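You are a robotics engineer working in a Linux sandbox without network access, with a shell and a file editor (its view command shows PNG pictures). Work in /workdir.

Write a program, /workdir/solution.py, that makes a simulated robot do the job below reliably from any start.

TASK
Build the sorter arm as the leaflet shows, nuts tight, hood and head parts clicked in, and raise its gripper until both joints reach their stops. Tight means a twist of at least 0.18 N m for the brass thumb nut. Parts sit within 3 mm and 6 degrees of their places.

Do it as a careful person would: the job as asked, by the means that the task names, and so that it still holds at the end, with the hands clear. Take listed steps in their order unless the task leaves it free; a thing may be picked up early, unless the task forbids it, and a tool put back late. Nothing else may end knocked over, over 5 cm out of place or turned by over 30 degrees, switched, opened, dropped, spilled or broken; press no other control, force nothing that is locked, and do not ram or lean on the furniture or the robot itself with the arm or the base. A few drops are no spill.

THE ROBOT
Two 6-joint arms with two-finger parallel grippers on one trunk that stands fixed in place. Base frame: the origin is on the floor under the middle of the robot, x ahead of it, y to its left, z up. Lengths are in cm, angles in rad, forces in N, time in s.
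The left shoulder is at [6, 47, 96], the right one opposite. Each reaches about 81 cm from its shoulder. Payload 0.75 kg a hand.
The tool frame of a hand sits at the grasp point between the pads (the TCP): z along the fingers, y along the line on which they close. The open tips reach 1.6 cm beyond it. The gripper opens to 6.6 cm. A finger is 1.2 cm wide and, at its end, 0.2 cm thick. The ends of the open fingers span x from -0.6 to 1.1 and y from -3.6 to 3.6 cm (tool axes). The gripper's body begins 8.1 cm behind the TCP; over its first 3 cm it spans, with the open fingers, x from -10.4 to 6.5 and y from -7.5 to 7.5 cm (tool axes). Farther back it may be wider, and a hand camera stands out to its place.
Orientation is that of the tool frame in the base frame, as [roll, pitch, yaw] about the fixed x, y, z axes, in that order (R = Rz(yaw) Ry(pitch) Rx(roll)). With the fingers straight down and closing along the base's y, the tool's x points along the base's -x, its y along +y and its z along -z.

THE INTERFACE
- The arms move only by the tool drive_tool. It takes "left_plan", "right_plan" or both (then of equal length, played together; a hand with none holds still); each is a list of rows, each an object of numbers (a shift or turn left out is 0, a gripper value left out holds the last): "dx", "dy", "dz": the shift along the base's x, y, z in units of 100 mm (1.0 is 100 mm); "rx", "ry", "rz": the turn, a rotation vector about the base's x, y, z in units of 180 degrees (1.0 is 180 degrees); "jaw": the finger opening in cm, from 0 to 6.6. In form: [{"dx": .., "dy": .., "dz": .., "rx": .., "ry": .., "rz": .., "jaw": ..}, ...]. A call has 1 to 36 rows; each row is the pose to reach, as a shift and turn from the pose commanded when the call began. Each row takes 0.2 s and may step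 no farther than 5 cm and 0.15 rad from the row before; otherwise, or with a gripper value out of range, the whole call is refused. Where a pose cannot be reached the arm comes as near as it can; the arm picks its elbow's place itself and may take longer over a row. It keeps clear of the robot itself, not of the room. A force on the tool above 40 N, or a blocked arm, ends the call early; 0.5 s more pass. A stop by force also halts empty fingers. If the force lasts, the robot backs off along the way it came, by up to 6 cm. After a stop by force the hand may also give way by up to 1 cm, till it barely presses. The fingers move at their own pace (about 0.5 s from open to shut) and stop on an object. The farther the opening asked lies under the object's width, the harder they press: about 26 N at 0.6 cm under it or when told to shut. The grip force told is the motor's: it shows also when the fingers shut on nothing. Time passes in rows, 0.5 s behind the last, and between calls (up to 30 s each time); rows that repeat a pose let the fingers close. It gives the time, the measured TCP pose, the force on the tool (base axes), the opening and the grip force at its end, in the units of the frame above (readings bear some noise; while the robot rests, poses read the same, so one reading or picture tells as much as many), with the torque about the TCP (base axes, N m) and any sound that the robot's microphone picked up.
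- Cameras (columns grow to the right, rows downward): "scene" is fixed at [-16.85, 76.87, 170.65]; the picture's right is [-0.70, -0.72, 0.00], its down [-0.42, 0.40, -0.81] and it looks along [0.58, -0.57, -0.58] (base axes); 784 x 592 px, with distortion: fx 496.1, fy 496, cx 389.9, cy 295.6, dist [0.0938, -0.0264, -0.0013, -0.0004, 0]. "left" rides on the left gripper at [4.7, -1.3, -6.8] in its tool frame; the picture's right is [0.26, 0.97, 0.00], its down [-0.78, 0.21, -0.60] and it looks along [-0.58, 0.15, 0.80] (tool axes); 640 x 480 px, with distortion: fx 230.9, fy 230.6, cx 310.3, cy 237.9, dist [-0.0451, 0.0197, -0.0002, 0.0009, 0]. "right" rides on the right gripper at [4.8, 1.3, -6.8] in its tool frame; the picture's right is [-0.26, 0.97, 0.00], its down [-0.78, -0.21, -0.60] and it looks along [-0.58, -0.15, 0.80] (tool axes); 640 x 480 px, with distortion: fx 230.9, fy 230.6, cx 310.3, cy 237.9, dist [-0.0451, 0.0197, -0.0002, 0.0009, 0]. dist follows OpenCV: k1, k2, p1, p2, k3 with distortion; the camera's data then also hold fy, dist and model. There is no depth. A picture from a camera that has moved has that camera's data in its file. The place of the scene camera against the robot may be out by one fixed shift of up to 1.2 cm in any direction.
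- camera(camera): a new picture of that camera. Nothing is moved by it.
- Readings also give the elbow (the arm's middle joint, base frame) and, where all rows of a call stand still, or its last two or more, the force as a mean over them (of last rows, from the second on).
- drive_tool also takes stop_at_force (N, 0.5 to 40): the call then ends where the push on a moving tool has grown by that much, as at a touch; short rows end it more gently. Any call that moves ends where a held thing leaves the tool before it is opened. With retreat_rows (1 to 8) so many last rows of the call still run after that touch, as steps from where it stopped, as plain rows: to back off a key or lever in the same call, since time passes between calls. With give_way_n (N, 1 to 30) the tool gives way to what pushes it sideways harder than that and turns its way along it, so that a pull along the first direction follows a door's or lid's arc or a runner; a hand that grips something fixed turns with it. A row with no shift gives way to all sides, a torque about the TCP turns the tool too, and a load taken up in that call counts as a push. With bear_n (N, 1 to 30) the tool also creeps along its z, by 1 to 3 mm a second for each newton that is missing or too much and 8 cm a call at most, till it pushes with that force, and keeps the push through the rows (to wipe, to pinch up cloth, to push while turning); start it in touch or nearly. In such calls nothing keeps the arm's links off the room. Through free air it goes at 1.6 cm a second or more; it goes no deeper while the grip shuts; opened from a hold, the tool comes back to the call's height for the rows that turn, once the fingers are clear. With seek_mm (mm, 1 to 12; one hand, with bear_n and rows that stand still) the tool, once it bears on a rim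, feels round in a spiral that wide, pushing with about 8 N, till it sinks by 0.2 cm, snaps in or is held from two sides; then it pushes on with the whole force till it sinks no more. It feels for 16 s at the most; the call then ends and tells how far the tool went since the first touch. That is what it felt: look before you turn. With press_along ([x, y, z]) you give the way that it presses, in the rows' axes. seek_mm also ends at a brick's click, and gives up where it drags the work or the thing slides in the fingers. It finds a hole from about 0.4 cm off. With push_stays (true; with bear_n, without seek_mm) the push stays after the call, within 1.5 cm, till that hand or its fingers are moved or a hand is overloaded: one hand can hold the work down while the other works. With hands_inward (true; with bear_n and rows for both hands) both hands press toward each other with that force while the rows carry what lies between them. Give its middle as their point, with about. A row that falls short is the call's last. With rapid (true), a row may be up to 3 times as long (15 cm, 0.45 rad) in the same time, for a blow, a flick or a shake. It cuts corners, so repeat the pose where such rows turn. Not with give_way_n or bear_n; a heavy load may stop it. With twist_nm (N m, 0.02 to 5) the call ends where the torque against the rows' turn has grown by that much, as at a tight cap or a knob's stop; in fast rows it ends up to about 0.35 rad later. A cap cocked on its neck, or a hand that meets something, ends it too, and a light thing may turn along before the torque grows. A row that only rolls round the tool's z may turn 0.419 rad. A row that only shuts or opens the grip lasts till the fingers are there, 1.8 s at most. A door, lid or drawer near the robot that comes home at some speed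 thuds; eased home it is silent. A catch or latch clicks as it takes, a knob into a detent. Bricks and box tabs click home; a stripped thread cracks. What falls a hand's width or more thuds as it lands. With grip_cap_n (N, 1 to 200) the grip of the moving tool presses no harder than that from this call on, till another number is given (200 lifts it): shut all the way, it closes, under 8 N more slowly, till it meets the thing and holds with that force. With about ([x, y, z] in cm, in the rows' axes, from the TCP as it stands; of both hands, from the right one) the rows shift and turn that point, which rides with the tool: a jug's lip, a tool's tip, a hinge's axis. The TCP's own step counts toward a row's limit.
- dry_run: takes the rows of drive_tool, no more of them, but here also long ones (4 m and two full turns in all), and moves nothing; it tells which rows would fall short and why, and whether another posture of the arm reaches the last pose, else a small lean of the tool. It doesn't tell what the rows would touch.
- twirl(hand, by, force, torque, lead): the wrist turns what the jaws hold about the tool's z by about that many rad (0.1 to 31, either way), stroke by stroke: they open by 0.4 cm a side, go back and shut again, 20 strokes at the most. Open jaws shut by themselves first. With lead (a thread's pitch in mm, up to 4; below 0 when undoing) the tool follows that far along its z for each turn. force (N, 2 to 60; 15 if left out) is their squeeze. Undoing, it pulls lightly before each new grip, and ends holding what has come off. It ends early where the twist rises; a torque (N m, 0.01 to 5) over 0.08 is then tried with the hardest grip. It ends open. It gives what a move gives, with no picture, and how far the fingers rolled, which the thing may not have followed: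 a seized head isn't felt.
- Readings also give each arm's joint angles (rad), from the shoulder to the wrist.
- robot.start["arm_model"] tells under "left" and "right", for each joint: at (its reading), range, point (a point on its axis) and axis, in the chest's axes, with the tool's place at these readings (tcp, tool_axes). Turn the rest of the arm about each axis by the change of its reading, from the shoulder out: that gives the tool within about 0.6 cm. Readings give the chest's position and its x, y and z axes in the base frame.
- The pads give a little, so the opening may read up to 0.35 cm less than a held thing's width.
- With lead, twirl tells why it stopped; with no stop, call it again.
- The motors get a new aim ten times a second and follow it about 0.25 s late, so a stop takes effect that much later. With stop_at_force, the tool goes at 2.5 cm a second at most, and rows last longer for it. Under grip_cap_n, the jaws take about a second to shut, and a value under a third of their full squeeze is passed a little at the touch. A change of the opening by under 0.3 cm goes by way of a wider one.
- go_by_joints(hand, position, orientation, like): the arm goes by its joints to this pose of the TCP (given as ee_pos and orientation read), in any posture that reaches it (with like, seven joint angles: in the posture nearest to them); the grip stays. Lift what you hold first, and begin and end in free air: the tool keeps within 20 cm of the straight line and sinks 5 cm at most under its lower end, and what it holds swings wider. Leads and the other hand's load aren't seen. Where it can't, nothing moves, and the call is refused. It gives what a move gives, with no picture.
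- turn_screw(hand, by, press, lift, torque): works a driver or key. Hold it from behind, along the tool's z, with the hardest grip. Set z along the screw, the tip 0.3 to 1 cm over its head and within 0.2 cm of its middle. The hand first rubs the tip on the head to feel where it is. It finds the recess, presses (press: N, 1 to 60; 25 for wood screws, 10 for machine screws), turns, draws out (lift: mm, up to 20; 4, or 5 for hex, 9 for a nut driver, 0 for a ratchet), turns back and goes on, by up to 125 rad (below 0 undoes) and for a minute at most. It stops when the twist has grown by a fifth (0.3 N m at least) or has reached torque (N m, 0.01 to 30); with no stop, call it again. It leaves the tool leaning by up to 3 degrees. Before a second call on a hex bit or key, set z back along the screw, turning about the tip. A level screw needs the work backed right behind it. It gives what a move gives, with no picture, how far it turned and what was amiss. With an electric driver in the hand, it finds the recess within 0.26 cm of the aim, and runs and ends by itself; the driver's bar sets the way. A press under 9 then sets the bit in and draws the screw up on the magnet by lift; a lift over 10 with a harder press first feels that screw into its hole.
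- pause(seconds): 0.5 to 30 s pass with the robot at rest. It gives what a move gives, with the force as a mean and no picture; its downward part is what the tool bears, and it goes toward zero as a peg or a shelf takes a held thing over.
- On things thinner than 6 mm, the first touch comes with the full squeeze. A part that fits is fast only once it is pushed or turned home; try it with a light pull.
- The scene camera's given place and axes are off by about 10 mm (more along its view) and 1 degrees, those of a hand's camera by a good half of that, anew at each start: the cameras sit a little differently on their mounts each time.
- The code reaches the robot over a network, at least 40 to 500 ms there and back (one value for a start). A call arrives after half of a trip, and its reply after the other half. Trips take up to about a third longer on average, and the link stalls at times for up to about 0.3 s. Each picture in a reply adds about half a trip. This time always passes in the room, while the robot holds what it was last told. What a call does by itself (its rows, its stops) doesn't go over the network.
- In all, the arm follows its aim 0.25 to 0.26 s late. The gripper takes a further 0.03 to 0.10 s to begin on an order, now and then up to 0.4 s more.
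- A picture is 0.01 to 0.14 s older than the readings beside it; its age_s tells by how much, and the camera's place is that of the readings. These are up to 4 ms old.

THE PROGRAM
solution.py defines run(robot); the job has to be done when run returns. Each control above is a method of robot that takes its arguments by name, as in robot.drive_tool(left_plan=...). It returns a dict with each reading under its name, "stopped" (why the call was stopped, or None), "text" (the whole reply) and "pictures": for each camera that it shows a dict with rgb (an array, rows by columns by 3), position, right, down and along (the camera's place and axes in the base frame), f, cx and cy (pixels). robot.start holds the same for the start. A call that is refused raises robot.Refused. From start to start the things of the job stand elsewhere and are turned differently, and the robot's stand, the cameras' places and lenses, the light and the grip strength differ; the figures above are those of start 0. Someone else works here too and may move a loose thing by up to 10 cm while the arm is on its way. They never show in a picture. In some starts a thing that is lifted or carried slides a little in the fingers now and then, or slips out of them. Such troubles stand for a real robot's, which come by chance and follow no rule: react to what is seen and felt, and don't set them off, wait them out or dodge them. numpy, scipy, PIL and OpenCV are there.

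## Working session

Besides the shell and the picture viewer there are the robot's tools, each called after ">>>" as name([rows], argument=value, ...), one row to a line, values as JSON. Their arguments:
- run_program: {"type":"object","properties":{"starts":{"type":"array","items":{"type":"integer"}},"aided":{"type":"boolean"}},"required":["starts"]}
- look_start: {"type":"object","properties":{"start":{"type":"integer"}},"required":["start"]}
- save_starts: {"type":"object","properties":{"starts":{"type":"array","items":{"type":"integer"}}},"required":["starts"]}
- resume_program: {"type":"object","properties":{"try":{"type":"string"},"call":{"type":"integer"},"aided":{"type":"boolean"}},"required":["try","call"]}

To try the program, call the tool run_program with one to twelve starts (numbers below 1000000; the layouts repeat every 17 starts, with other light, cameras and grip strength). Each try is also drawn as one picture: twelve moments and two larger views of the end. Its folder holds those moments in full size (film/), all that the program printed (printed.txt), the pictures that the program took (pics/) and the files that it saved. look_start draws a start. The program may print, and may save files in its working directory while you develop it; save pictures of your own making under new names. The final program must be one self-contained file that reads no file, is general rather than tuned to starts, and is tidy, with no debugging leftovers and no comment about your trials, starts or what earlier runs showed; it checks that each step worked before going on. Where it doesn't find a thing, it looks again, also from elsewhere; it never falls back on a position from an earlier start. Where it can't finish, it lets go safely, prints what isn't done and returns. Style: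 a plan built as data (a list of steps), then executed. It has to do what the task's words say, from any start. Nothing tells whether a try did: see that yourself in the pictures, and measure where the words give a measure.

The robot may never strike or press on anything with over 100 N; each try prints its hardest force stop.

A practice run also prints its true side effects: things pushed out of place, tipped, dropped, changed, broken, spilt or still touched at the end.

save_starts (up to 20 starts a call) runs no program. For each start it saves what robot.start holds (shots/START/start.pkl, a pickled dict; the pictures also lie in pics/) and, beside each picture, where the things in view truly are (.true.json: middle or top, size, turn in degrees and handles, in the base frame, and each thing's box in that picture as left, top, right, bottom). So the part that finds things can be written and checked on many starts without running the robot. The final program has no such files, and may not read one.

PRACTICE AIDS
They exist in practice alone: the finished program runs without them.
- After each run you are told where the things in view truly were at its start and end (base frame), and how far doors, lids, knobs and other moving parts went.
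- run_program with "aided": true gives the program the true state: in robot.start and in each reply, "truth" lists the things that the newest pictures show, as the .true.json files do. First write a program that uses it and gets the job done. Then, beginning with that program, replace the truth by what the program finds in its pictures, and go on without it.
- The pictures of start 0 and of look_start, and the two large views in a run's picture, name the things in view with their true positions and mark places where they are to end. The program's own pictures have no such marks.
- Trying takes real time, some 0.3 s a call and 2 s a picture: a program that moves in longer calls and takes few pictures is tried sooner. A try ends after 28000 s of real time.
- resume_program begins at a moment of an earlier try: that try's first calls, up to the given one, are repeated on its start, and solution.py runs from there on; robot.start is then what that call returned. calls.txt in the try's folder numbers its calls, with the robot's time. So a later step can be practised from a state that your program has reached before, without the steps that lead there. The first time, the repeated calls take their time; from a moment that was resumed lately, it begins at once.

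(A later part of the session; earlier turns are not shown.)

```bash
cd /workdir; cat src/d_vision.py
```

```text
# ---------------------------------------------------------------- pictures and model fitting

def ramp(value, zero, one):
    return np.clip((value - zero) / (one - zero), 0, 1)


def darkness(light):
    return ramp(np.log(light + 0.03), 0.2, -2.0)


def golden(warm, sunny):
    return ramp(sunny, 0.20, 0.90) * ramp(warm, 0.58, 0.38) * ramp(warm, -0.45, -0.20)


# How much a colour looks like a material, from warm = log(R/G), sunny = log(G/B) and light (the desk: 0, 0, 1).
LOOKS = {
    ORANGE: lambda warm, sunny, light: ramp(warm, 0.17, 0.68) * ramp(sunny, 0.15, 0.55),
    BRASS: lambda warm, sunny, light: golden(warm, sunny) * ramp(light, 0.1, 0.6),
    KNURL: lambda warm, sunny, light: 0.5 * golden(warm, sunny) + 0.8 * darkness(light),
    YELLOW: lambda warm, sunny, light: golden(warm, sunny) * ramp(light, 0.1, 0.4),
    RED: lambda warm, sunny, light: ramp(warm, 0.35, 0.80) * ramp(sunny, 0.90, 0.50),
    BLUE: lambda warm, sunny, light: ramp(sunny, -0.25, -0.65) * ramp(warm, 0.0, -0.20),
    GREEN: lambda warm, sunny, light: ramp(warm, -0.20, -0.65) * ramp(sunny, -0.15, 0.15),
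    BLACK: lambda warm, sunny, light: ramp(np.log(light + 0.03), -0.35, -2.0) * ramp(np.hypot(warm, sunny), 1.05, 0.7),
    HOLE: lambda warm, sunny, light: 1.3 * darkness(light),
    WHITE: lambda warm, sunny, light: ramp(light, 0.40, 0.75) * ramp(np.hypot(warm, sunny), 0.45, 0.25),
    GLASS: lambda warm, sunny, light: ramp(warm, -0.03, -0.10) * ramp(light, 0.2, 0.3) * ramp(np.hypot(warm, sunny), 0.75, 0.55),
}


class Picture:
    """Geometry works in the camera's frame and in ideal picture coordinates (x/z, y/z)."""

    def __init__(self, data, tint=None):
        self.rgb = cv2.GaussianBlur(data['rgb'].astype(np.float32), (0, 0), 0.6)
        self.focal = float(data['f'])
        self.matrix = np.array([[data['f'], 0, data['cx']], [0, data.get('fy', data['f']), data['cy']], [0, 0, 1.0]])
        self.distortion = np.array(data.get('dist', np.zeros(5)), float)
        self.size = np.array(self.rgb.shape[1::-1])
        red, green, blue = np.moveaxis(np.log(self.rgb + 8), 2, 0)
        bright = self.rgb.max(2)
        warm, sunny, light = red - green, green - blue, bright / np.percentile(bright[::4, ::4], 85)
        if tint is None:
            desk = (light > 0.8) & (np.hypot(warm, sunny) < 0.55)
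            tint = np.median(warm[desk]), np.median(sunny[desk])
        self.tint = tint
        self.colours = warm - tint[0], sunny - tint[1], light
        self.maps = {}

    def looks(self, material):
        if material not in self.maps:
            self.maps[material] = LOOKS[material](*self.colours).astype(np.float32)
        return self.maps[material]

    def bare(self):
        """1 where the picture shows a light, even surface of the desk's colour."""
        warm, sunny, light = self.colours
        shade = cv2.GaussianBlur(np.log(light + 0.03), (0, 0), 1.0)
        slope = np.hypot(cv2.Sobel(shade, cv2.CV_32F, 1, 0), cv2.Sobel(shade, cv2.CV_32F, 0, 1)) / 8
        return ((light > 0.45) & (np.hypot(warm, sunny) < 0.16) & (slope < 0.035)).astype(np.float32)

    def pixels(self, ideal):
        x, y = ideal[..., 0], ideal[..., 1]
        k1, k2, p1, p2, k3 = self.distortion
        r2 = np.minimum(x * x + y * y, 5.0)
        gain = 1 + r2 * (k1 + r2 * (k2 + r2 * k3))
        x, y = x * gain + 2 * p1 * x * y + p2 * (r2 + 2 * x * x), y * gain + p1 * (r2 + 2 * y * y) + 2 * p2 * x * y
        return np.stack([x * self.matrix[0, 0] + self.matrix[0, 2], y * self.matrix[1, 1] + self.matrix[1, 2]], -1)

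    def rays(self, pixels):
        ideal = cv2.undistortPoints(np.asarray(pixels, float).reshape(-1, 1, 2), self.matrix, self.distortion)
        return rays_of(ideal.reshape(-1, 2))

    def shows(self, points, margin=4):
        at = self.pixels(ideal_of(points))
        return (points[:, 2] > 1) & ((at >= margin) & (at <= self.size - 1 - margin)).all(1)


def ideal_of(points):
    return points[:, :2] / np.maximum(points[:, 2:], 1e-3)


def rays_of(ideal):
    return unit(np.c_[ideal, np.ones(len(ideal))])


def sample(image, pixels):
    pixels = pixels.astype(np.float32)
    return cv2.remap(image, pixels[..., 0], pixels[..., 1], cv2.INTER_LINEAR, borderMode=cv2.BORDER_REPLICATE)


class Outline:
    """Points on the visible edges of a posed solid, with the material on either side of each."""

    def __init__(self, picture, solid, frame, others=(), spacing=3.0):
        edges = solid.edges
        a, b = solid.corners[edges[:, 0]], solid.corners[edges[:, 1]]
        eye = inv(frame)[:3, 3]
        first, second = [((eye - a) * solid.normals[edges[:, k]]).sum(1) > 0 for k in (2, 3)]
        a, b = apply(frame, a), apply(frame, b)
        usable = np.where(edges[:, 5] > 0, first != second, first | second)
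        counts = np.linalg.norm(ideal_of(a) - ideal_of(b), axis=1) * picture.focal / spacing
        counts = np.minimum(counts + (np.arange(len(counts)) * 0.618) % 1, 90).astype(int) * usable
        edge = np.repeat(np.arange(len(edges)), counts)
        share = (np.arange(len(edge)) - (np.cumsum(counts) - counts)[edge] + 0.5) / counts[edge]
        points = a[edge] + (b - a)[edge] * share[:, None]
        side = unit(np.cross(points, (b - a)[edge]))
        outward = (solid.normals[edges[edge, 2]] + solid.normals[edges[edge, 3]]) @ frame[:3, :3].T
        side *= np.where((side * outward).sum(1) < 0, -1, 1)[:, None]
        keep = np.flatnonzero(picture.shows(points))
        ideal, normal = ideal_of(points[keep]), unit(side[keep, :2])
        step = normal * 1.3 / picture.focal
        depth, material, which = (v.reshape(3, -1) for v in cast_all(
            [(solid, frame), *others], rays_of(np.r_[ideal, ideal - step, ideal + step])))
        limit = np.linalg.norm(points[keep], axis=1) - 0.08
        covered = ((which[1:] > 0) & (depth[1:] < limit - 0.3)).any(0) | (material[1:] == FINGER).any(0) & (solid.materials[0] != FINGER)
        good = (depth[0] > limit) & ~covered & (material[1] != material[2]) & (material[1:] != PLAIN).all(0)
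        good = np.flatnonzero(good)
        good = np.delete(good, cKDTree(ideal[good]).query_pairs(0.55 * spacing / picture.focal, output_type='ndarray')[:, 1])
        keep = keep[good]
        self.edge, self.share, self.normal = edge[keep], share[keep], normal[good]
        self.points = apply(inv(frame), points[keep])
        self.inner, self.outer = (np.where(m == FINGER, BLACK, m) for m in material[1:, good])
        self.telling = np.isin(self.inner, list(LOOKS)).astype(int) + np.isin(self.outer, list(LOOKS))
        self.telling[(self.inner == WHITE) & (self.outer == NOTHING)] = 0

    def contrast(self, picture, pixels):
        """Inner material's look minus outer material's look at rows of pixels, a row for each point."""
        result = np.zeros(pixels.shape[:2], np.float32)
        for material in set(self.inner) | set(self.outer):
            if material in LOOKS:
                sign = (self.inner == material).astype(int) - (self.outer == material)
                rows = np.flatnonzero(sign * self.telling)
                if len(rows):
                    result[rows] += sign[rows, None] * sample(picture.looks(material), pixels[rows])
        return result / np.maximum(self.telling, 1)[:, None]

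    def measure(self, picture, frame, reach):
        """Offset (px) along each normal of the edge in the picture, and how good a match that edge is."""
        ideal = ideal_of(apply(frame, self.points))
        steps = np.arange(-reach - 2, reach + 3)
        pixels = picture.pixels(ideal[:, None] + self.normal[:, None] * steps[:, None] / picture.focal)
        colour = sample(picture.rgb, pixels)
        slope = np.linalg.norm(colour[:, 2:] - colour[:, :-2], axis=2)
        before, here, after = slope[:, :-2], slope[:, 1:-1], slope[:, 2:]
        contrast = self.contrast(picture, pixels)
        match = np.clip(1.5 * (contrast[:, :-4] - contrast[:, 4:]), 0, 1)
        match[self.telling == 0] = 0.3 if reach <= 3 else 0.15 if reach <= 6 else 0
        quality = match * ramp(here / (colour[:, 2:-2].max(2) + 60), 0.03, 0.11) * ((here >= before) & (here > after))
        best = (quality * np.exp(-0.7 * (steps[2:-2] / reach) ** 2)).argmax(1)
        rows = np.arange(len(best))
        before, here, after = before[rows, best], here[rows, best], after[rows, best]
        fraction = np.clip(0.5 * (after - before) / np.maximum(2 * here - before - after, 1e-3), -0.5, 0.5)
        return best - reach + fraction, quality[rows, best]

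    def best_shift(self, picture, frame, reach, step=2):
        """The shift in the picture (px) at which the materials match best, and the mean match there."""
        axis = np.arange(-reach, reach + 1, step)
        shifts = np.stack(np.meshgrid(axis, axis), -1).reshape(-1, 2)
        ideal = ideal_of(apply(frame, self.points))
        sides = [self.contrast(picture, picture.pixels(ideal + self.normal * k / picture.focal)[:, None] + shifts) for k in (-2, 2)]
        score = (sides[0] - sides[1]).sum(0) / max(np.count_nonzero(self.telling), 1)
        best = (score * (1 - 0.1 * (shifts ** 2).sum(1) / reach ** 2)).argmax()
        return shifts[best], float(score[best])


class Fit:
    """Fits a solid's pose in the camera's frame. The pose may leave the guess by a step (shift, turn) taken
    in the frame hinge, with the given standard deviations."""

    def __init__(self, picture, solid, guess, hinge, spread, others=(), search=0, reaches=(6, 4, 3, 2), spacing=3.0, start=np.zeros(6)):
        self.guess, self.hinge, self.step = guess, hinge, start
        self.prior = np.diag(1 / np.array(spread, float) ** 2)
        self.frame, self.information = self.placed(), self.prior
        self.count = self.found = self.score = self.merit = self.evidence = 0
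        if search:
            outline = Outline(picture, solid, self.frame, others, 1.5 * spacing)
            if np.count_nonzero(outline.telling) < 8:
                return
            shift, _ = outline.best_shift(picture, self.frame, search, 2 if search <= 24 else 3)
            self.solve(picture, outline, outline.normal @ shift, 0.2 * (outline.telling > 0), 20.0)
        for reach in reaches:
            self.outline = outline = Outline(picture, solid, self.frame, others, spacing)
            if len(outline.points) < 6:
                return
            offset, quality = outline.measure(picture, self.frame, reach)
            self.agree = (np.abs(self.solve(picture, outline, offset, quality, 0.3 * reach)) < 1.1) * ramp(quality, 0.05, 0.4)
        telling = outline.telling > 0
        self.count, self.found = np.count_nonzero(telling), float(self.agree[telling].sum())
        self.score = self.found / max(self.count, 1)
        self.merit = (self.found + self.agree[~telling].sum()) / max(self.count + 0.6 * np.count_nonzero(~telling), 1)
        self.evidence = self.agree.sum() - 0.4 * self.count - 0.25 * np.count_nonzero(~telling) - self.step @ self.prior @ self.step

    def placed(self):
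        return self.hinge @ pose(self.step[:3], rot(self.step[3:])) @ inv(self.hinge) @ self.guess

    def solve(self, picture, outline, offset, weight, tolerance):
        target = (ideal_of(apply(self.frame, outline.points)) * outline.normal).sum(1) * picture.focal + offset
        axes = self.hinge[:3, :3]
        for turn in range(5):
            points = apply(self.frame, outline.points)
            along = (ideal_of(points) * outline.normal).sum(1)
            error = target - along * picture.focal
            rate = np.c_[outline.normal, -along] * (picture.focal / points[:, 2:])
            arm = points - apply(self.hinge, self.step[:3])
            slopes = np.c_[rate @ axes, np.cross(arm, rate) @ axes]
            weighted = slopes.T * (0.6 * weight / (1 + (error / (tolerance * max(1, 3 - turn))) ** 2) ** 2)
            self.information = weighted @ slopes + self.prior
            change = np.linalg.solve(self.information, weighted @ error - self.prior @ self.step)
            self.step = np.r_[self.step[:3] + change[:3], rotvec(rot(change[3:]) @ rot(self.step[3:]))]
            self.frame = self.placed()
        return error - slopes @ change

    def doubt(self, point):
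        """Standard deviation, along the hinge's axes, of a point given in the camera's frame."""
        arm = apply(inv(self.hinge), point) - self.step[:3]
        slopes = np.c_[np.eye(3), np.cross(np.eye(3), arm).T]
        return np.sqrt(np.diag(slopes @ np.linalg.inv(self.information) @ slopes.T))
```

```bash
cd /workdir; cat src/e_arm.py
```

```text
# ---------------------------------------------------------------- the arms

class Trouble(Exception):
    """A step didn't go as planned."""


class Arm:
    """One arm. Poses are those of the true fingers; errors holds what the joint readings leave out:
    six joint offsets, a shift of the shoulder and a shift of the tool."""

    MAX_STRETCH = 60.25

    def __init__(self, robot, side):
        self.robot, self.side = robot, side
        self.sign = 1 if side == 'left' else -1
        self.chain = Chain((6, 47 * self.sign, 96), -self.sign)
        self.errors = np.zeros(12)
        self.held = self.in_hand = None
        self.bias = np.zeros(6)
        self.take(robot.start)
        self.aim = self.order = self.sense = self.command = None
        data = robot.start['pictures'][side]
        left, _, right = np.linalg.svd(np.array([data['right'], data['down'], data['along']], float).T)
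        self.mount = inv(self.reading) @ pose(data['position'], left @ right)
        self.relax()

    def take(self, reply):
        def value(name):
            return reply[f'{self.side}_{name}']
        self.reply = reply
        self.reading = pose(value('ee_pos'), Rotation.from_euler('xyz', value('orientation')).as_matrix())
        self.angles = self.chain.inverse(self.reading, np.array(value('joint angles'))[[0, 1, 3, 4, 5, 6]])
        self.gap, self.force = value('finger_gap'), np.array(value('wrist_force'))
        self.twist = -float(self.reading[:3, 2] @ value('torque'))

    def relax(self):
        """Lets the arm rest where it is without pushing, and fixes the commanded pose there."""
        self.aim, self.sense = self.angles, np.zeros(6)
        self.order = self.order_for(self.aim)
        self.command = self.pose_for(self.order)
        try:
            self.take(self.robot.go_by_joints(
                hand=self.side, position=self.command[:3, 3].tolist(), like=self.reply[f'{self.side}_joint angles'],
                orientation=Rotation.from_matrix(self.command[:3, :3]).as_euler('xyz').tolist()))
            fixed = not self.reply['stopped']
        except self.robot.Refused:
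            fixed = False
        if not fixed:
            self.command = self.reading

    def order_for(self, angles):
        """The joint order that brings the readings to these angles, against sag and friction."""
        reach = norm((self.chain.links(angles)[1][3] - self.chain.shoulder)[:2])
        friction = np.array([0.0022, 0.003 + 0.00024 * reach, 0.006, 0.002, 0.0025, 0.0025])
        order = angles + friction * self.sense - (0, 0.00042 * reach, 0.007, 0, 0, 0)
        order[2] = max(order[2], ELBOW_SKEW + 0.06)
        return order

    def tool_at(self, angles, errors=None):
        errors = self.errors if errors is None else errors
        return shifted(self.chain.forward(angles + errors[:6]), errors[6:9]) @ pose(errors[9:])

    @property
    def tool(self):
        return self.tool_at(self.angles)

    def angles_for(self, tool):
        """The readings at which the fingers have this pose, or None if it is out of reach."""
        tool = shifted(tool @ pose(-self.errors[9:]), -self.errors[6:9])
        angles = self.chain.inverse(tool) - self.errors[:6]
        bend = angles[2] - ELBOW_SKEW
        inside = (angles > JOINT_LOW).all() and (angles < JOINT_HIGH).all() and angles[4] > 0.15 and bend > 0.13
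        return angles if inside and self.chain.stretch(tool) < self.MAX_STRETCH else None

    def pose_for(self, order):
        return nudged(self.chain.forward(order), self.bias)

    def rows_through(self, orders, pace):
        """Poses that lead through the joint orders in steps of at most pace (cm)."""
        poses, last = [], self.order
        for order in orders:
            for count in itertools.count(1):
                leg = [self.pose_for(q) for q in np.linspace(last, order, count + 1)]
                steps = [difference(b, a) for a, b in zip(leg, leg[1:])]
                if all(norm(step[:3]) < pace and norm(step[3:]) < min(0.125, 0.06 * pace) for step in steps):
                    break
            poses += leg[1:]
            last = order
        return poses

    def send(self, poses, jaw=None, **options):
        """Plays the poses; gives the reason if the robot stopped on the way."""
        for first in range(0, len(poses), 36):
            rows = []
            for goal in poses[first:first + 36]:
                step = difference(goal, self.command) / (10, 10, 10, math.pi, math.pi, math.pi)
                rows.append(dict(zip(('dx', 'dy', 'dz', 'rx', 'ry', 'rz'), step.tolist()), **({} if jaw is None else {'jaw': jaw})))
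            self.take(self.robot.drive_tool(**{self.side + '_plan': rows}, **options))
            self.command = goal
            stopped = self.reply['stopped'] or 'hand out of reach' in self.reply['text'] and f'the {self.side} arm fell short'
            if stopped:
                self.relax()
                return stopped
        return None

    def follow(self, path, pace=3.0, free=True, jaw=None, **options):
        """Drives the readings along a path of joint angles. In free air the remaining error is learnt."""
        orders = []
        for angles in path:
            self.sense = np.where(np.abs(angles - self.aim) > 0.0015, np.sign(angles - self.aim), self.sense)
            self.aim = angles
            orders.append(self.order_for(angles))
        poses = self.rows_through(orders, pace)
        self.order = orders[-1]
        stopped = self.send(poses + poses[-1:], jaw, **options)
        if free and not stopped:
            error = difference(self.reading, self.chain.forward(self.aim))
            shares = 0.35 + 0.5 * np.array([ramp(norm(error[:3]), 0.1, 0.4), ramp(norm(error[3:]), 0.005, 0.02)])
            self.bias = self.bias - np.repeat(shares, 3) * error
        return stopped

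    def line(self, *goals):
        """Joint angles along straight lines from the aim through the goals."""
        path, last = [], self.tool_at(self.aim)
        for goal in goals:
            step = difference(goal, last)
            count = int(max(norm(step[:3]) / 1.2, norm(step[3:]) / 0.1)) + 1
            path += [self.angles_for(nudged(last, step * (k + 1) / count)) for k in range(count)]
            last = goal
        if path[-1] is None:
            raise Trouble(f'the {self.side} arm does not reach')
        return [angles for angles in path if angles is not None]

    def glide(self, *goals, pace=1.25, **options):
        return self.follow(self.line(*goals), pace, **options)

    def settle(self, goal, tolerance=0.08, tries=3):
        """Comes down on the goal again and again, so that friction acts alike, till the fingers are there."""
        for _ in range(tries):
            error = difference(self.tool, goal)
            if norm(error[:2]) < tolerance and abs(error[2]) < 2.5 * tolerance and norm(error[3:]) < 0.15 * tolerance:
                break
            top = raised(goal, 1.0)
            top = top if self.angles_for(top) is not None else goal
            stopped = self.glide(top, goal)
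            if stopped:
                raise Trouble(stopped)

    def touch_down(self, goal, deepest):
        """Goes down, from a little above the goal's height to deepest below it, till something bears the hand."""
        unloaded = self.force[2]
        for depth in np.arange(0, deepest + 0.3, 0.4):
            stopped = self.glide(raised(goal, -depth), pace=0.6, free=False)
            lag = self.tool[2, 3] - goal[2, 3] + depth
            if stopped or lag > 0.7 or lag > 0.1 and self.force[2] > unloaded + 3:
                return True
        return False

    @property
    def rolled(self):
        return self.chain.sign * self.aim[5]

    def roll(self, angle, **options):
        """Turns the last joint alone (above 0: clockwise as the hand sees it)."""
        count = int(abs(angle) / 0.4) + 1
        poses = [self.command @ pose(axes=rot_z(angle * (k + 1) / count)) for k in range(count)]
        step = np.array([0, 0, 0, 0, 0, self.chain.sign * angle])
        self.aim, self.order = self.aim + step, self.order + step
        return self.send(poses + poses[-1:] * 2, **options)

    def grip(self, jaw, squeeze=200):
        self.send([self.command] * 3, float(min(jaw, WIDE_OPEN)), grip_cap_n=squeeze)


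class Calibration:
    """A Kalman filter over both arms' errors and the base's place (x, y, z, yaw), fed with sightings of the base."""

    ARM_SPREAD = [0.02, 0.02, 0.02, 0.05, 0.05, 0.05, 0.5, 0.5, 0.5, 0.1, 0.1, 0.1]
    WOBBLE = np.array([0.08, 0.08, 0.08, 0.003, 0.003, 0.003])

    def __init__(self, arms):
        self.arms = arms
        self.state = np.r_[arms[0].errors, arms[1].errors, 0, 0, DESK + FEET, 0]
        self.covariance = np.diag(np.r_[self.ARM_SPREAD, self.ARM_SPREAD, 1, 1, 0.1, 1] ** 2)

    def base(self, state=None):
        x, y, z, yaw = (self.state if state is None else state)[24:]
        return pose((x, y, z), rot_z(yaw))

    def restart_base(self, frame):
        for index, value, spread in ((24, frame[0, 3], 10), (25, frame[1, 3], 10), (27, yaw_of(frame), 0.5)):
            self.state[index] = value
            self.covariance[index] = self.covariance[:, index] = 0
            self.covariance[index, index] = spread ** 2

    def update(self, arm, angles, fit):
        """Takes in a fit of the base; gives the likeliest pose of the base in that camera's frame."""
        first = 12 * self.arms.index(arm)

        def sighted(values):
            eye = arm.tool_at(angles, values[first:first + 12]) @ pose(values[28:31], rot(values[31:])) @ arm.mount
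            return inv(eye) @ self.base(values[:28])

        def misfit(values):
            return difference(inv(fit.hinge) @ sighted(values) @ inv(fit.frame) @ fit.hinge, np.eye(4))

        start = values = np.r_[self.state, np.zeros(6)]
        covariance = np.diag(np.r_[np.zeros(24), 0.02, 0.02, 0, 0.0005, self.WOBBLE] ** 2)
        covariance[:28, :28] += self.covariance
        for _ in range(3):
            error = misfit(values)
            slopes = np.array([(misfit(values + 1e-5 * axis) - error) / 1e-5 for axis in np.eye(34)]).T
            gain = covariance @ slopes.T @ np.linalg.inv(slopes @ covariance @ slopes.T + 4 * np.linalg.inv(fit.information))
            values = start - gain @ (error + slopes @ (start - values))
        self.state, self.covariance = values[:28], (covariance - gain @ slopes @ covariance)[:28, :28]
        for number, each in enumerate(self.arms):
            each.errors = self.state[12 * number:12 * number + 12]
        return sighted(values)
```

```bash
cd /workdir; cat src/f_world.py
```

```text
# ---------------------------------------------------------------- what is on the desk

@dataclass(eq=False)
class Thing:
    solid: Solid
    frame: np.ndarray
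    kind: Kind = None
    seated: bool = False


def clearance(solid, frame, things, within=2.5):
    return min([within] + [gap_between(solid, inv(thing.frame) @ frame, thing.solid, within) for thing in things])


class View:
    """A hand camera's picture, with the arm's readings at that moment."""

    def __init__(self, arm, data, tint):
        self.arm, self.angles, self.gap = arm, arm.angles, round(arm.gap, 2)
        self.picture = Picture(data, tint)

    @property
    def eye(self):
        return self.arm.tool_at(self.angles) @ self.arm.mount

    def blockers(self, things=()):
        into = inv(self.eye)
        return [(fingers(self.gap), inv(self.arm.mount))] + [(thing.solid, into @ thing.frame) for thing in things]

    def onto(self, pixels, height):
        """Where the pixels' rays meet a level plane."""
        eye = self.eye
        rays = self.picture.rays(pixels) @ eye[:3, :3].T
        return eye[:3, 3] + rays * ((height - eye[2, 3]) / np.minimum(rays[:, 2:], -1e-3))


def fit_mount(view):
    """The camera's place on the hand, from the outline of the fingers."""
    mount = view.arm.mount
    fits = [Fit(view.picture, fingers(view.gap), inv(shifted(mount, (x, 0, z))), inv(mount), [0.6] * 3 + [0.005] * 3,
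                search=36, reaches=(12, 10, 8, 5, 3)) for x in (-0.4, 0.4) for z in (-0.7, 0, 0.7)]
    return max(fits, key=lambda fit: fit.score)


def base_guesses(view, count=8):
    """Places on the desk at which the base's orange pieces would best cover the picture's orange."""
    orange = cv2.GaussianBlur(view.picture.looks(ORANGE), (0, 0), 5)
    orange = np.minimum(orange, 0.3) - 0.5 * np.minimum(cv2.GaussianBlur(orange, (0, 0), 18), 0.3)
    marks = np.array([middle for middle, material in zip(BASE.middles, BASE.materials) if material == ORANGE])
    marks = np.r_[marks, rectangle((PAD_X - 2, PAD_X + 2), (FRONT_Y - 1, FRONT_Y + 1), 1.9)]
    places = np.array([(x, y, DESK + FEET) for x in np.arange(25, 66, 1.2) for y in np.arange(-25, 32, 1.2)])
    into, found = inv(view.eye), []
    for yaw in np.arange(0, 360, 6) * DEG:
        points = apply(into, (places[:, None] + marks @ rot_z(yaw).T).reshape(-1, 3))
        pixels = view.picture.pixels(ideal_of(points)).reshape(len(places), -1, 2)
        scores = (sample(orange, pixels) * view.picture.shows(points).reshape(len(places), -1)).sum(1)
        found += [(scores[k], pose(places[k], rot_z(yaw))) for k in np.argsort(-scores)[:12]]
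    guesses = []
    for _, frame in sorted(found, key=lambda item: -item[0]):
        if all(norm(difference(frame, other) * (1, 1, 1, 0, 0, 12)) > 2.4 for other in guesses):
            guesses.append(frame)
            if len(guesses) == count:
                break
    return guesses


def blobs(view, colour, blockers):
    """Middle (px) and area (px) of each patch of that colour which the known things don't explain."""
    look = cv2.GaussianBlur(view.picture.looks(colour), (0, 0), 1.0)
    mask = cv2.morphologyEx((look > 0.5).astype(np.uint8), cv2.MORPH_OPEN, np.ones((3, 3), np.uint8))
    rows, columns = np.nonzero(mask[::2, ::2])
    if len(rows):
        known = np.zeros(mask[::2, ::2].shape, np.uint8)
        known[rows, columns] = cast_all(blockers, view.picture.rays(2 * np.c_[columns, rows]))[2] >= 0
        mask[cv2.dilate(cv2.resize(known, mask.shape[::-1], interpolation=cv2.INTER_NEAREST), np.ones((7, 7), np.uint8)) > 0] = 0
    mask = cv2.morphologyEx(mask, cv2.MORPH_CLOSE, np.ones((5, 5), np.uint8))
    _, _, stats, middles = cv2.connectedComponentsWithStats(mask)
    return [(middle, stat[4]) for middle, stat in zip(middles[1:], stats[1:]) if stat[4] >= 20]


def fit_loose(view, kind, frame, blockers, spread, search=0, reaches=(4, 3, 2), start=np.zeros(6)):
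    """Fits a part that lies about; spread is along and about the desk's axes. Gives the fit and the part's pose."""
    eye = view.eye
    hinge = inv(eye) @ pose(apply(frame, kind.core))
    distance = norm(hinge[:3, 3])
    fit = Fit(view.picture, kind.solid, inv(eye) @ frame, hinge, spread, blockers, search, reaches, min(3.0, max(1.5, 45 / distance)), start)
    return fit, eye @ fit.frame


def turn_fits(view, kind, pixel, floor, blockers, keep=3):
    """The best fits of a part that stands upright on the floor behind that pixel, turned in any way."""
    eye, trials = view.eye, []
    place = view.onto(pixel, floor + kind.core[2])[0]
    distance = norm(place - eye[:3, 3])
    search = int(min(24, 300 / distance))
    for yaw in np.arange(0, 360 / kind.folds, 15) * DEG:
        frame = pose(place, rot_z(yaw)) @ pose(-kind.core)
        outline = Outline(view.picture, kind.solid, inv(eye) @ frame, blockers, 110 / distance)
        if np.count_nonzero(outline.telling) > 8:
            trials.append((outline.best_shift(view.picture, inv(eye) @ frame, search)[1], frame))
    trials.sort(key=lambda trial: -trial[0])
    return [fit_loose(view, kind, frame, blockers, [2, 2, 0.4, 0.04, 0.04, 0.3], search, (4, 3, 3, 2)) for _, frame in trials[:keep]]


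class Bench:
    """The robot's arms and all that is known about the things in front of them."""

    def __init__(self, robot):
        self.robot = robot
        self.arms = [Arm(robot, 'left'), Arm(robot, 'right')]
        self.calibration = Calibration(self.arms)
        self.tints = {}
        self.base = Thing(BASE, self.calibration.base())
        self.parts, self.views = [], []
        self.landmarks = BASE

    @property
    def desk(self):
        return self.calibration.base()[2, 3] - FEET

    def look(self, arm):
        data = self.robot.camera(camera=arm.side)['pictures'][arm.side]
        view = View(arm, data, self.tints.get(arm.side))
        self.tints[arm.side] = view.picture.tint
        if arm.held:
            arm.held.frame = arm.tool @ arm.in_hand
        mark('look')  # dev
        return view

    def move_base(self, frame):
        for part in self.parts:
            if part.seated:
                part.frame = frame @ inv(self.base.frame) @ part.frame
        self.base.frame = frame

    def renew_landmarks(self):
        """The parts that are in place help to find the base."""
        seated = [part for part in self.parts if part.seated and part.kind.colour != GLASS]
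        self.landmarks = Solid(BASE.pieces + [
            piece for part in seated for piece in moved(inv(self.base.frame) @ part.frame, part.solid.pieces)])

    def accept_base(self, view, fit):
        sighted = self.calibration.update(view.arm, view.angles, fit)
        self.move_base(view.eye @ sighted)

    def search_base(self, view):
        """Looks for the base anywhere in the picture."""
        fits = []
        for frame in base_guesses(view):
            guess = inv(view.eye) @ frame
            fits.append(Fit(view.picture, BASE, guess, guess, [2, 2, 2, 0.08, 0.08, 0.1], view.blockers(),
                            search=10, reaches=(10, 8, 6, 5, 4, 3, 2)))
        fit = max(fits, key=lambda each: each.found)
        if fit.score < 0.4 or fit.found < 50:
            return None
        self.calibration.restart_base(view.eye @ fit.frame)
        self.accept_base(view, fit)
        return fit

    def fit_base(self, view):
        """Fits the base near its known place; it looks wider only if much of it should show and doesn't."""
        guess, hinge = inv(view.eye) @ self.calibration.base(), inv(view.arm.mount)
        blockers = view.blockers([part for part in self.parts if part.kind.colour == GLASS or not part.seated])
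        spread = np.array([1, 1, 1, 0.05, 0.05, 0.05])
        fit = Fit(view.picture, self.landmarks, guess, hinge, 0.25 * spread, blockers)
        for search, reaches in ((21, (10, 8, 6, 4, 3, 2)), (39, (12, 10, 8, 6, 4, 3, 2))):
            if fit.score < 0.6 and fit.count > 80:
                wider = Fit(view.picture, self.landmarks, guess, hinge, 0.8 * spread, blockers, search, reaches)
                fit = wider if wider.score > 0.45 and wider.found > 1.15 * fit.found else fit
        keep('base', view, fit)  # dev
        return fit if fit.score > 0.33 and fit.found > 12 else None

    def sight_base(self, view):
        """Refines the calibration by a picture taken in free air."""
        fit = self.fit_base(view)
        if fit:
            self.accept_base(view, fit)
        return fit

    def near(self, view, place, radius, things):
        """The things that may hide something at that place."""
        eye = view.eye[:3, 3]
        line = np.linspace(eye, place, 12)
        return [thing for thing in things if thing.solid.distance(apply(inv(thing.frame), line), radius + 2).min() < radius + 2]

    def spots(self, views, colour, known):
        """Patches of a colour within the working area, grouped by place: lists of (area, view, pixel)."""
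        groups = []
        for view in views:
            for pixel, area in blobs(view, colour, view.blockers(known)):
                place = view.onto(pixel, self.desk + 1.8)[0]
                ahead, aside = np.abs(place - self.base.frame[:3, 3])[:2]
                size = area * (norm(place - view.eye[:3, 3]) / view.picture.focal) ** 2
                if ahead < 21 and aside < 70 and 0.8 < size < 70:
                    group = next((group for middle, group in groups if norm(middle - place) < 2.0), None)
                    if group is None:
                        groups.append((place, group := []))
                    group.append((area, view, pixel))
        return [(place, sorted(group, key=lambda spot: -spot[0])) for place, group in groups]

    def weigh(self, views, kind, frame, known):
        """How well a part at that pose agrees with all the views, and the pose refined by them."""
        merits, weights, steps = [0.3], [25.0], [np.zeros(6)]
        for view in views:
            core = apply(frame, kind.core)
            if view.picture.shows(apply(inv(view.eye), core[None]))[0] and norm(core - view.eye[:3, 3]) < 48:
                blockers = view.blockers(self.near(view, core, kind.radius, known))
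                fit, found = fit_loose(view, kind, frame, blockers, [0.3, 0.3, 0.3, 0.04, 0.04, 0.05], 4, (3, 2))
                merits.append(fit.merit)
                weights.append(fit.count)
                steps.append(difference(found, frame))
        step = np.average(steps, axis=0, weights=np.array(weights) * np.array(merits) ** 3)
        return np.average(merits, weights=weights), nudged(frame, step)

    def candidates(self, views, kinds, known):
        """Each way to read a patch in the views as one of these kinds of part: (merit, part), the best first."""
        found = []
        for colour in {kind.colour for kind in kinds}:
            for place, group in self.spots(views, colour, known):
                for kind in (kind for kind in kinds if kind.colour == colour):
                    fits = [each for _, view, pixel in group[:2] for each in turn_fits(
                        view, kind, pixel, self.desk + 0.4, view.blockers(self.near(view, place, kind.radius, known)))]
                    tried = []
                    for fit, frame in sorted(fits, key=lambda each: -each[0].merit)[:4]:
                        if fit.merit > 0.35 and all(norm(difference(frame, other) * (1, 1, 1, 3, 3, 3)) > 0.7 for other in tried):
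                            tried.append(frame)
                            merit, frame = self.weigh(views, kind, frame, known)
                            found.append((merit, Thing(kind.solid, frame, kind)))
        return sorted(found, key=lambda each: -each[0])

    def take_stock(self, views):
        """Adds the parts that the views show and that aren't known yet."""
        def wanted(kind):
            return sum(part.kind is kind for part in self.parts) < kind.number
        kinds = [kind for kind in KINDS.values() if wanted(kind)]
        for merit, part in self.candidates(views, kinds, [self.base] + self.parts):
            if merit > 0.4 and wanted(part.kind) and clearance(part.solid, part.frame, self.parts) > -0.15:
                self.parts.append(part)
```

```bash
cd /workdir; cat src/g_plan.py
```

```text
# ---------------------------------------------------------------- choosing grasps and ways

BACKDROP = Solid([slab(PLAIN, [(18, 0), (40, 0), (40, 28), (35, 28)], 1, (-24, 24))])
HOVER, PICK_HOVER, FREE, RELAY_COST, STROKE = 1.5, 4.0, 2.0, 3.0, 2.2
RESTS = [(PAD_X, FRONT_Y), (11.76, FRONT_Y), (TURRET_X, ARM_Y - 5.25)] + [(x, y) for x in (2, 5, 8, 16) for y in (5.2, 6.6)]


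@dataclass(frozen=True, eq=False)
class Grasp:
    """The tool's pose in the part's frame."""
    tool: np.ndarray
    width: float
    lean: int
    cost: float

    @property
    def wide(self):
        return min(self.width + 1.3, WIDE_OPEN)

    @property
    def loose(self):
        return min(self.width + 0.6, WIDE_OPEN)


@functools.lru_cache(maxsize=None)
def grasps_of(kind):
    """Each grip with the hand leaning about its closing line. A lean with the camera on top gives the better view."""
    grasps = []
    for grip in kind.grips:
        leans = [lean for lean in (0, 3, 6, 10, 15, 20, 25, 30, 35, 40, 45) if lean <= grip.lean]
        for yaw, flip, spot, lean in itertools.product(grip.yaws, (-90, 90), grip.spots, leans + [-a for a in leans[1:]]):
            axes = rot_z((yaw + flip) * DEG) @ DOWN @ rot_y(lean * DEG)
            tip = spot + 0.3 * axes[:, 2] * (1, 1, 0) + UP * abs(axes[2, 0]) * (0.6 if lean > 0 else 1.0)
            cost = grip.cost + 0.1 * grip.spots.index(spot) + abs(lean) / (60 if lean > 0 else 30) + (lean / 45) ** 2
            grasps.append(Grasp(pose(tip - TIP * axes[:, 2], axes), grip.width, lean, cost))
    return sorted(grasps, key=lambda grasp: grasp.cost)


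class Room:
    """The obstacles, apart from one part that is being handled."""

    def __init__(self, bench, but=None):
        self.desk = bench.desk
        self.things = [bench.base, Thing(BACKDROP, pose(bench.base.frame[:3, 3]))] + [part for part in bench.parts if part is not but]

    def finger_room(self, tool, gap):
        return clearance(padded_fingers(gap), tool, self.things)

    def body_room(self, arm, angles):
        tool, joints = arm.tool_at(angles), arm.chain.links(angles)[1]
        forearm = np.linspace(joints[2], joints[3], 16)
        return min(clearance(HAND_BODY, tool, self.things), apply(tool, HAND_BODY.corners)[:, 2].min() - self.desk - 2,
                   *(thing.solid.distance(apply(inv(thing.frame), forearm), 7).min() - 4 for thing in self.things))

    def cost(self, arm, tool, gap, rise, finger_margin):
        """How awkward it is to come down on that pose from rise above it (infinite: it can't be done)."""
        tools = [raised(tool, height) for height in (0, rise / 2, rise)]
        postures = [arm.angles_for(each) for each in tools]
        if any(angles is None for angles in postures):
            return math.inf
        body = finger = math.inf
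        for each, angles in zip(tools, postures):
            body = min(body, self.body_room(arm, angles))
            finger = min(finger, self.finger_room(each, gap)) if body > 0.4 else 0
            if body < 0.4 or finger < finger_margin:
                return math.inf
        limits = np.minimum(postures[0] - JOINT_LOW, JOINT_HIGH - postures[0])[[3, 4, 5]].min()
        return float(2 * ramp(body, 1.6, 0.4) + ramp(finger, finger_margin + 0.3, finger_margin)
                     + ramp(arm.chain.stretch(tool), 57.5, 60.2) + 2 * ramp(limits, 0.25, 0))

    def spare(self, arm, angles):
        """The clearance of the hand and of what it holds."""
        tool = arm.tool_at(angles)
        spare = min(self.body_room(arm, angles) + 0.5, self.finger_room(tool, round(arm.gap, 1)), apply(tool, (0, 0, TIP))[2] - self.desk - 1)
        if arm.held:
            frame = tool @ arm.in_hand
            lowest = apply(frame, arm.held.solid.corners)[:, 2].min()
            spare = min(spare, clearance(arm.held.solid, frame, self.things), lowest - self.desk - 1)
        return spare

    def way_out(self, arm, start):
        """Joint angles along the straight line on which the hand gets clear soonest."""
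        tool, first, ways = arm.tool_at(start), self.spare(arm, start), []
        for slope, heading in [(0, 0), *itertools.product((0.3, 0.9), np.arange(0, 360, 45) * DEG)]:
            path, spares = [start], [first]
            while len(path) < 8 and spares[-1] < FREE:
                angles = arm.angles_for(shifted(tool, 1.2 * len(path) * unit(rot_z(heading) @ (slope, 0, 1))))
                if angles is None:
                    break
                path.append(angles)
                spares.append(min(self.spare(arm, angles), FREE))
            ways.append((sum(FREE - spare for spare in spares) + (9 - len(path)) * (FREE - spares[-1])
                         + 10 * (first - min(spares)) + slope, path))
            if not slope and spares[-1] >= FREE and len(path) < 4:
                break
        return min(ways, key=lambda way: way[0])[1]

    def way_is_free(self, arm, path, margin):
        ends = [(arm.tool_at(end)[:3, 3], self.spare(arm, end)) for end in (path[0], path[-1])]
        for first, second in zip(path, path[1:]):
            step = difference(arm.tool_at(second), arm.tool_at(first))
            count = int((norm(step[:3]) + 15 * np.abs(second - first).max()) / 2.5) + 1
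            for angles in np.linspace(first, second, count + 1)[1:]:
                place = arm.tool_at(angles)[:3, 3]
                if self.spare(arm, angles) < min(margin, *(spare - 0.2 + 0.1 * norm(place - end) for end, spare in ends)):
                    return False
        return True

    def way(self, arm, goal):
        """Joint angles that lead to the goal: out into free air, across (higher up if need be) and in."""
        leave, enter = self.way_out(arm, arm.aim), self.way_out(arm, goal)
        ends = leave[-1], enter[-1]
        for margin in (FREE, 1.2, 0.6):
            for height, back in ((0, 0), (8, 0), (14, 0), (8, 8), (19, 0), (14, 8), (24, 0), (24, 8), (30, 4), (30, 12)):
                vias = [aloft(arm, arm.tool_at(end), self.desk + height, back) for end in ends]
                if all(via is not None for via in vias) and self.way_is_free(arm, [ends[0], *vias, ends[1]], margin):
                    return [*leave, *vias, *enter[::-1]]
        raise Trouble(f'no free way for the {arm.side} arm')


def aloft(arm, tool, height, back=0.0):
    """Joint angles for the tool at that height or higher, drawn toward the shoulder by back or as far as its reach asks."""
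    tool = raised(tool, max(0.0, height - tool[2, 3]))
    inward = unit((arm.chain.shoulder - tool[:3, 3]) * (1, 1, 0))
    for distance in np.arange(back, 40, 0.5):
        angles = arm.angles_for(shifted(tool, distance * inward))
        if angles is not None:
            return angles
    return None


def turns_of(kind, frame):
    """The poses in which the part is the same as in this one."""
    return [frame @ pose(axes=rot_z(2 * math.pi * k / kind.folds)) for k in range(kind.folds)]


def canted(kind, grasp, angle):
    """The part tipped across the closing line, as little raised as keeps its lowest edge on the seat."""
    frame = pose(axes=rot(np.cross(grasp.tool[:3, 1], UP) * angle * DEG))
    return raised(frame, -apply(frame, kind.solid.corners)[:, 2].min()) if angle else frame


@dataclass(frozen=True)
class Landing:
    """A way to put a part into its seat; cant is the part's pose relative to the seat as it is let go."""
    cost: float
    arm: Arm
    grasp: Grasp
    cant: np.ndarray


def landings(bench, room, seat, arms, grasps):
    """The ways to put a part into its seat, the best first; tipped ones only where the hand has no room otherwise."""
    frame, found = bench.base.frame @ seat.frame, []
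    for angles in ((0,), (4, -4), (7, -7), (10, -10)):
        for arm, grasp, angle in itertools.product(arms, grasps, angles):
            cant = canted(KINDS[seat.kind], grasp, angle)
            cost = room.cost(arm, frame @ cant @ grasp.tool, grasp.loose, seat.entry + HOVER, 0.05)
            if cost < math.inf:
                roll = arm.chain.sign * arm.angles_for(frame @ cant @ grasp.tool)[5]
                cost += 0.25 * abs(roll + STROKE) * seat.threaded
                found.append(Landing(grasp.cost + cost + 0.3 * abs(angle), arm, grasp, cant))
        if any(landing.cost < 3.2 for landing in found):
            break
    return sorted(found, key=lambda landing: landing.cost)


def pick_cost(room, arm, kind, frame, grasp):
    """The cost of picking a part up with that grasp, and the part's pose to go by."""
    options = []
    for turn in turns_of(kind, frame):
        tool = turn @ grasp.tool
        angles = arm.angles_for(tool)
        if angles is not None:
            options.append((0.15 * abs(angles[5]) + 0.5 * ramp(arm.chain.stretch(tool), 50, 60), turn))
    best = math.inf, None
    for cost, turn in sorted(options, key=lambda option: option[0]):
        if cost < best[0]:
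            best = min(best, (cost + room.cost(arm, turn @ grasp.tool, grasp.wide, PICK_HOVER, 0.15), turn), key=lambda option: option[0])
    return best


@dataclass(frozen=True)
class Leg:
    """One pick: the arm, the grasp, the part's pose to go by, and where to set it down if it is to be gripped anew."""
    cost: float
    arm: Arm
    grasp: Grasp
    frame: np.ndarray
    rest: np.ndarray = None


NO_LEG = Leg(math.inf, None, None, None)


def direct_leg(room, kind, frame, options, limit=math.inf):
    best = NO_LEG
    for landing in options:
        if landing.cost < min(best.cost, limit):
            cost, turn = pick_cost(room, landing.arm, kind, frame, landing.grasp)
            best = min(best, Leg(landing.cost + cost, landing.arm, landing.grasp, turn), key=lambda leg: leg.cost)
    return best


def resting_poses(bench, room, kind):
    """Poses in which a part stands safely on something flat on the base."""
    bottom = kind.solid.corners[kind.solid.corners[:, 2] < kind.solid.low[2] + 0.2]
    feet = np.r_[rectangle(*np.clip(0.9 * np.array([bottom.min(0), bottom.max(0)]).T[:2], -1.3, 1.3), 12), [(0, 0, 12)]]
    for (x, y), yaw in itertools.product(RESTS, np.arange(0, 360 / kind.folds, 30) * DEG):
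        frame = bench.base.frame @ pose((x, y, 0), rot_z(yaw))
        things = [(thing.solid, inv(frame) @ thing.frame) for thing in room.things]
        heights = np.array([12 - cast_all([(solid, shifted(at, -foot)) for solid, at in things], -UP[None])[0][0] for foot in feet])
        if np.isfinite(heights).all() and np.ptp(heights) < 0.05:
            frame = raised(frame, heights.min() - kind.solid.low[2])
            if clearance(kind.solid, raised(frame, 0.35), room.things) > 0.3:
                yield frame


def relay_leg(bench, room, part, options):
    """The best pick from which the part can be set down on the base, to go on to its seat from there."""
    picks = []
    for grasp, arm in itertools.product(grasps_of(part.kind), bench.arms):
        cost, turn = pick_cost(room, arm, part.kind, part.frame, grasp) if grasp.lean % 10 == 0 else (math.inf, None)
        if cost < math.inf:
            picks.append(Leg(grasp.cost + cost, arm, grasp, turn))
    picks.sort(key=lambda pick: pick.cost)
    best = NO_LEG
    for rest in resting_poses(bench, room, part.kind) if picks else ():
        onward = direct_leg(room, part.kind, rest, options, best.cost - picks[0].cost - 0.3).cost
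        for pick in picks:
            if onward + pick.cost < best.cost - 0.3:
                cost, turn = pick_cost(room, pick.arm, part.kind, rest, pick.grasp)
                best = min(best, Leg(onward + pick.cost + cost, pick.arm, pick.grasp, pick.frame, turn), key=lambda leg: leg.cost)
    return best


def plan_leg(bench, part, seat):
    room = Room(bench, part)
    options = landings(bench, room, seat, bench.arms, grasps_of(part.kind))
    if not options:
        raise Trouble('no hand reaches its place')
    leg = direct_leg(room, part.kind, part.frame, options)
    if leg.cost > options[0].cost + RELAY_COST:
        relay = relay_leg(bench, room, part, options)
        leg = relay if relay.cost + RELAY_COST / 2 < leg.cost else leg
    if leg is NO_LEG:
        raise Trouble('no hand can take it')
    return leg
```

```bash
cd /workdir; cat src/h_skills.py
```

```text
# ---------------------------------------------------------------- skills

SURVEY = ((-11, 26, 0, 12), (-1, 44, -90, 0), (-11, 47, 0, 12), (-1, 24, 90, 0))
PINCH = pose((0, 0, 1.0))


def stance(arm, place, heading, lean):
    """A pose to look from, as near to that place as the arm reaches."""
    tool = pose(place, rot_z(heading * DEG) @ rot_y(-lean * DEG) @ DOWN)
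    for _ in range(60):
        if arm.angles_for(tool) is not None and arm.chain.stretch(tool) < 59:
            return tool
        tool = shifted(tool, unit((arm.chain.shoulder - tool[:3, 3]) * (1, 1, 0)))
    raise Trouble(f'the {arm.side} arm has no pose to look from')


def squared(grasp, in_hand):
    """The part's pose in the hand once the fingers have centred it and turned it square."""
    frame = pose(axes=rot(np.cross(in_hand[:3, :3] @ grasp.tool[:3, 1], (0, 1, 0)))) @ in_hand
    return shifted(frame, (0, -apply(frame, grasp.tool[:3, 3])[1], 0))


def levelled(kind, frame):
    return pose(apply(frame, kind.core), rot(np.cross(frame[:3, 2], UP) / np.sinc(tilt_of(frame) / math.pi)) @ frame[:3, :3]) @ pose(-kind.core)


def nearest_turn(kind, frame, like):
    return min(turns_of(kind, frame), key=lambda turn: norm(difference(turn, like)[3:]))


class Worker(Bench):
    def park(self, arm):
        home = stance(arm, (26, 40 * arm.sign, 106), 0, 0)
        if norm(difference(arm.tool, home)[:3]) > 6:
            self.move(arm, home)

    def move(self, arm, tool, jaw=None):
        angles = arm.angles_for(tool)
        if angles is None:
            raise Trouble(f'the {arm.side} arm does not reach')
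        stopped = arm.follow(Room(self, arm.held).way(arm, angles), jaw=jaw)
        if stopped:
            raise Trouble(stopped)

    def travel(self, arm, tool, jaw=None):
        self.park(self.arms[arm is self.arms[0]])
        self.move(arm, tool, jaw)

    def find_base(self):
        known = False
        for arm in self.arms:
            arm.follow([arm.angles_for(stance(arm, (26, 20 * arm.sign + 3, 105), 0, 15))], jaw=WIDE_OPEN)
        for arm in self.arms:
            view = self.look(arm)
            arm.mount = inv(fit_mount(view).frame)
            known = bool((known and self.sight_base(view)) or self.search_base(view)) or known
            self.views.append(view)
        if not known:
            raise Trouble('the base is not to be seen')

    def survey(self):
        for arm in self.arms:
            for ahead, aside, heading, lean in SURVEY:
                x, y = self.base.frame[:2, 3]
                arm.follow([arm.angles_for(stance(arm, (x + ahead, y + aside * arm.sign, 100), heading * arm.sign, lean))])
                self.views.append(self.look(arm))
                self.sight_base(self.views[-1])
        self.take_stock(self.views)
        note('stock', len(self.parts), *[p.kind.name for p in self.parts if check_truth(self, p) > 1.5])  # dev

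    def sight_part(self, view, part, slack):
        """Fits a part within about slack (cm) of where it is thought to be. It stands level unless the picture says otherwise."""
        kind = part.kind
        others = [thing for thing in [self.base] + self.parts if thing is not part]
        blockers = view.blockers(self.near(view, apply(part.frame, kind.core), kind.radius, others))
        turn = 0.03 + 0.08 * slack
        starts = [np.array([0, 0, z, 0, 0, yaw]) * (0, 0, min(slack, 0.5), 0, 0, turn) for z, yaw in ((0, 0), (1, 0), (-1, 0), (0, 1), (0, -1))]

        def best(frame, tipping):
            spread = [slack, slack, 0.15 + 0.3 * slack, tipping, tipping, turn]
            fits = [fit_loose(view, kind, frame, blockers, spread, 0, (4, 3, 2))]
            fits += [fit_loose(view, kind, frame, blockers, spread, int(10 + 24 * slack), (8, 6, 4, 3, 2), start) for start in starts]
            return max(fits, key=lambda each: each[0].evidence)

        fit, frame = best(levelled(kind, part.frame), 0.012)
        for guess in (frame, part.frame):
            tipped, tipped_frame = best(guess, turn)
            if tilt_of(tipped_frame) > 2.5 * DEG and tipped.evidence > fit.evidence + 0.1 * fit.count:
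                fit, frame = tipped, tipped_frame
        keep('part', view, fit)  # dev
        if fit.merit < 0.25:
            return None
        part.frame = frame
        return fit

    def sight_held(self, view, search=0):
        """Fits the part in the fingers."""
        arm = view.arm
        into = inv(arm.mount)
        fits = [Fit(view.picture, arm.held.solid, into @ arm.in_hand, into @ PINCH, [0.3, 0.05, 0.3, 0.03, 0.1, 0.03],
                    view.blockers(), reach, (8, 6, 4, 3, 2)) for reach in {0, search}]
        fit = max(fits, key=lambda each: each.found)
        keep('held', view, fit)  # dev
        if fit.merit > 0.3:
            arm.in_hand = arm.mount @ fit.frame
            arm.held.frame = arm.tool @ arm.in_hand
        return fit

    def pick(self, part, leg):
        arm, grasp = leg.arm, leg.grasp
        part.frame = leg.frame
        self.travel(arm, raised(part.frame @ grasp.tool, PICK_HOVER), grasp.wide)
        if not self.sight_part(self.look(arm), part, 1.2):
            raise Trouble('it is not where it was')
        arm.glide(raised(part.frame @ grasp.tool, PICK_HOVER - 1.5), raised(part.frame @ grasp.tool, 1.8))
        if not self.sight_part(self.look(arm), part, 0.4):
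            raise Trouble('it is not where it was')
        for _ in range(3):
            goal = part.frame @ grasp.tool
            arm.settle(raised(goal, 1.5), 0.12, 2)
            arm.glide(goal, free=False)
            if not self.sight_part(self.look(arm), part, 0.25):
                raise Trouble('it is not where it was')
            error = difference(inv(part.frame @ grasp.tool) @ arm.tool, np.eye(4))
            note(' at', error)  # dev
            if (np.abs(error) < (0.2, 0.3, 0.2, 0.06, 0.06, 0.08)).all():
                break
        arm.grip(0.0)
        note(' gap', arm.gap - grasp.width)  # dev
        if not -0.45 < arm.gap - grasp.width < 0.2:
            arm.grip(grasp.wide)
            raise Trouble('the fingers did not close on it')
        arm.held, arm.in_hand = part, squared(grasp, inv(arm.tool) @ part.frame)
        arm.glide(raised(arm.tool, PICK_HOVER))
        fit = self.sight_held(self.look(arm), 12)
        note(' held', fit.merit, fit.step, arm.gap - grasp.width)  # dev

    def sight_work(self, arm, target, touching=False):
        """Looks at the base and the held part; gives the part's step from its target in the base's frame."""
        view = self.look(arm)
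        base = self.fit_base(view) if touching else self.sight_base(view)
        held = self.sight_held(view)
        frame = view.eye @ base.frame if touching and base else self.base.frame
        error = difference(inv(frame) @ arm.held.frame, target)
        note('  touch' if touching else '  see', base and base.score, held.merit, error, true_error(self, arm.held, target), f'F{arm.force[2]:.0f}')  # dev
        return error

    def tool_for(self, arm, target, height=0.0):
        return raised(self.base.frame @ target @ inv(arm.in_hand), height)

    def align(self, arm, target, height):
        for _ in range(3):
            arm.settle(self.tool_for(arm, target, height))
            before = self.tool_for(arm, target)
            self.sight_work(arm, target)
            if norm(difference(self.tool_for(arm, target), before) * (1, 1, 0.5, 6, 6, 6)) < 0.12:
                break

    def lower(self, arm, target, entry, play=0.3):
        """Brings the held part down to its target, through the guide that begins entry above it."""
        self.travel(arm, self.tool_for(arm, target, entry + HOVER))
        self.sight_work(arm, target)
        for attempt in range(8):
            self.align(arm, target, entry + 0.6)
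            arm.touch_down(self.tool_for(arm, target, entry - 0.4), entry + 0.6)
            error = self.sight_work(arm, target, touching=True)
            if error[2] < 0.25 and norm(error[:2]) < play:
                return
        raise Trouble('it does not go into its place')

    def let_go(self, arm, grasp):
        arm.relax()
        arm.grip(grasp.loose)
        arm.held = None
        clear = raised(arm.tool, 3.0)
        if arm.glide(clear):
            arm.glide(clear)

    def put(self, seat):
        kind = KINDS[seat.kind]
        part = next(part for part in self.parts if part.kind is kind and not part.seated)
        for _ in range(3):
            leg = plan_leg(self, part, seat)
            note(seat.kind, leg.arm.side, describe(leg.grasp), leg.cost, 'relay' * (leg.rest is not None))  # dev
            self.pick(part, leg)
            arm = leg.arm
            if leg.rest is None:
                break
            self.lower(arm, inv(self.base.frame) @ leg.rest, 0.5)
            self.let_go(arm, leg.grasp)
        mark('held')  # dev
        landing = landings(self, Room(self, part), seat, [arm], [leg.grasp])[0]
        self.lower(arm, seat.frame @ landing.cant, seat.entry)
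        mark('in')  # dev
        self.let_go(arm, leg.grasp)
        view = self.look(arm)
        self.sight_base(view)
        part.frame = self.base.frame @ seat.frame
        fit = self.sight_part(view, part, 0.3)
        note(' done', fit and fit.merit, difference(inv(self.base.frame) @ part.frame, seat.frame), true_error(self, part, seat.frame))  # dev
        self.settle_in(part, seat)

    def settle_in(self, part, seat):
        play = np.array([0.1, 0.1, 0, 0, 0, 0.02])
        step = difference(nearest_turn(part.kind, inv(self.base.frame) @ part.frame, seat.frame), seat.frame)
        part.frame, part.seated = self.base.frame @ nudged(seat.frame, np.clip(step, -play, play)), True
        self.renew_landmarks()
```

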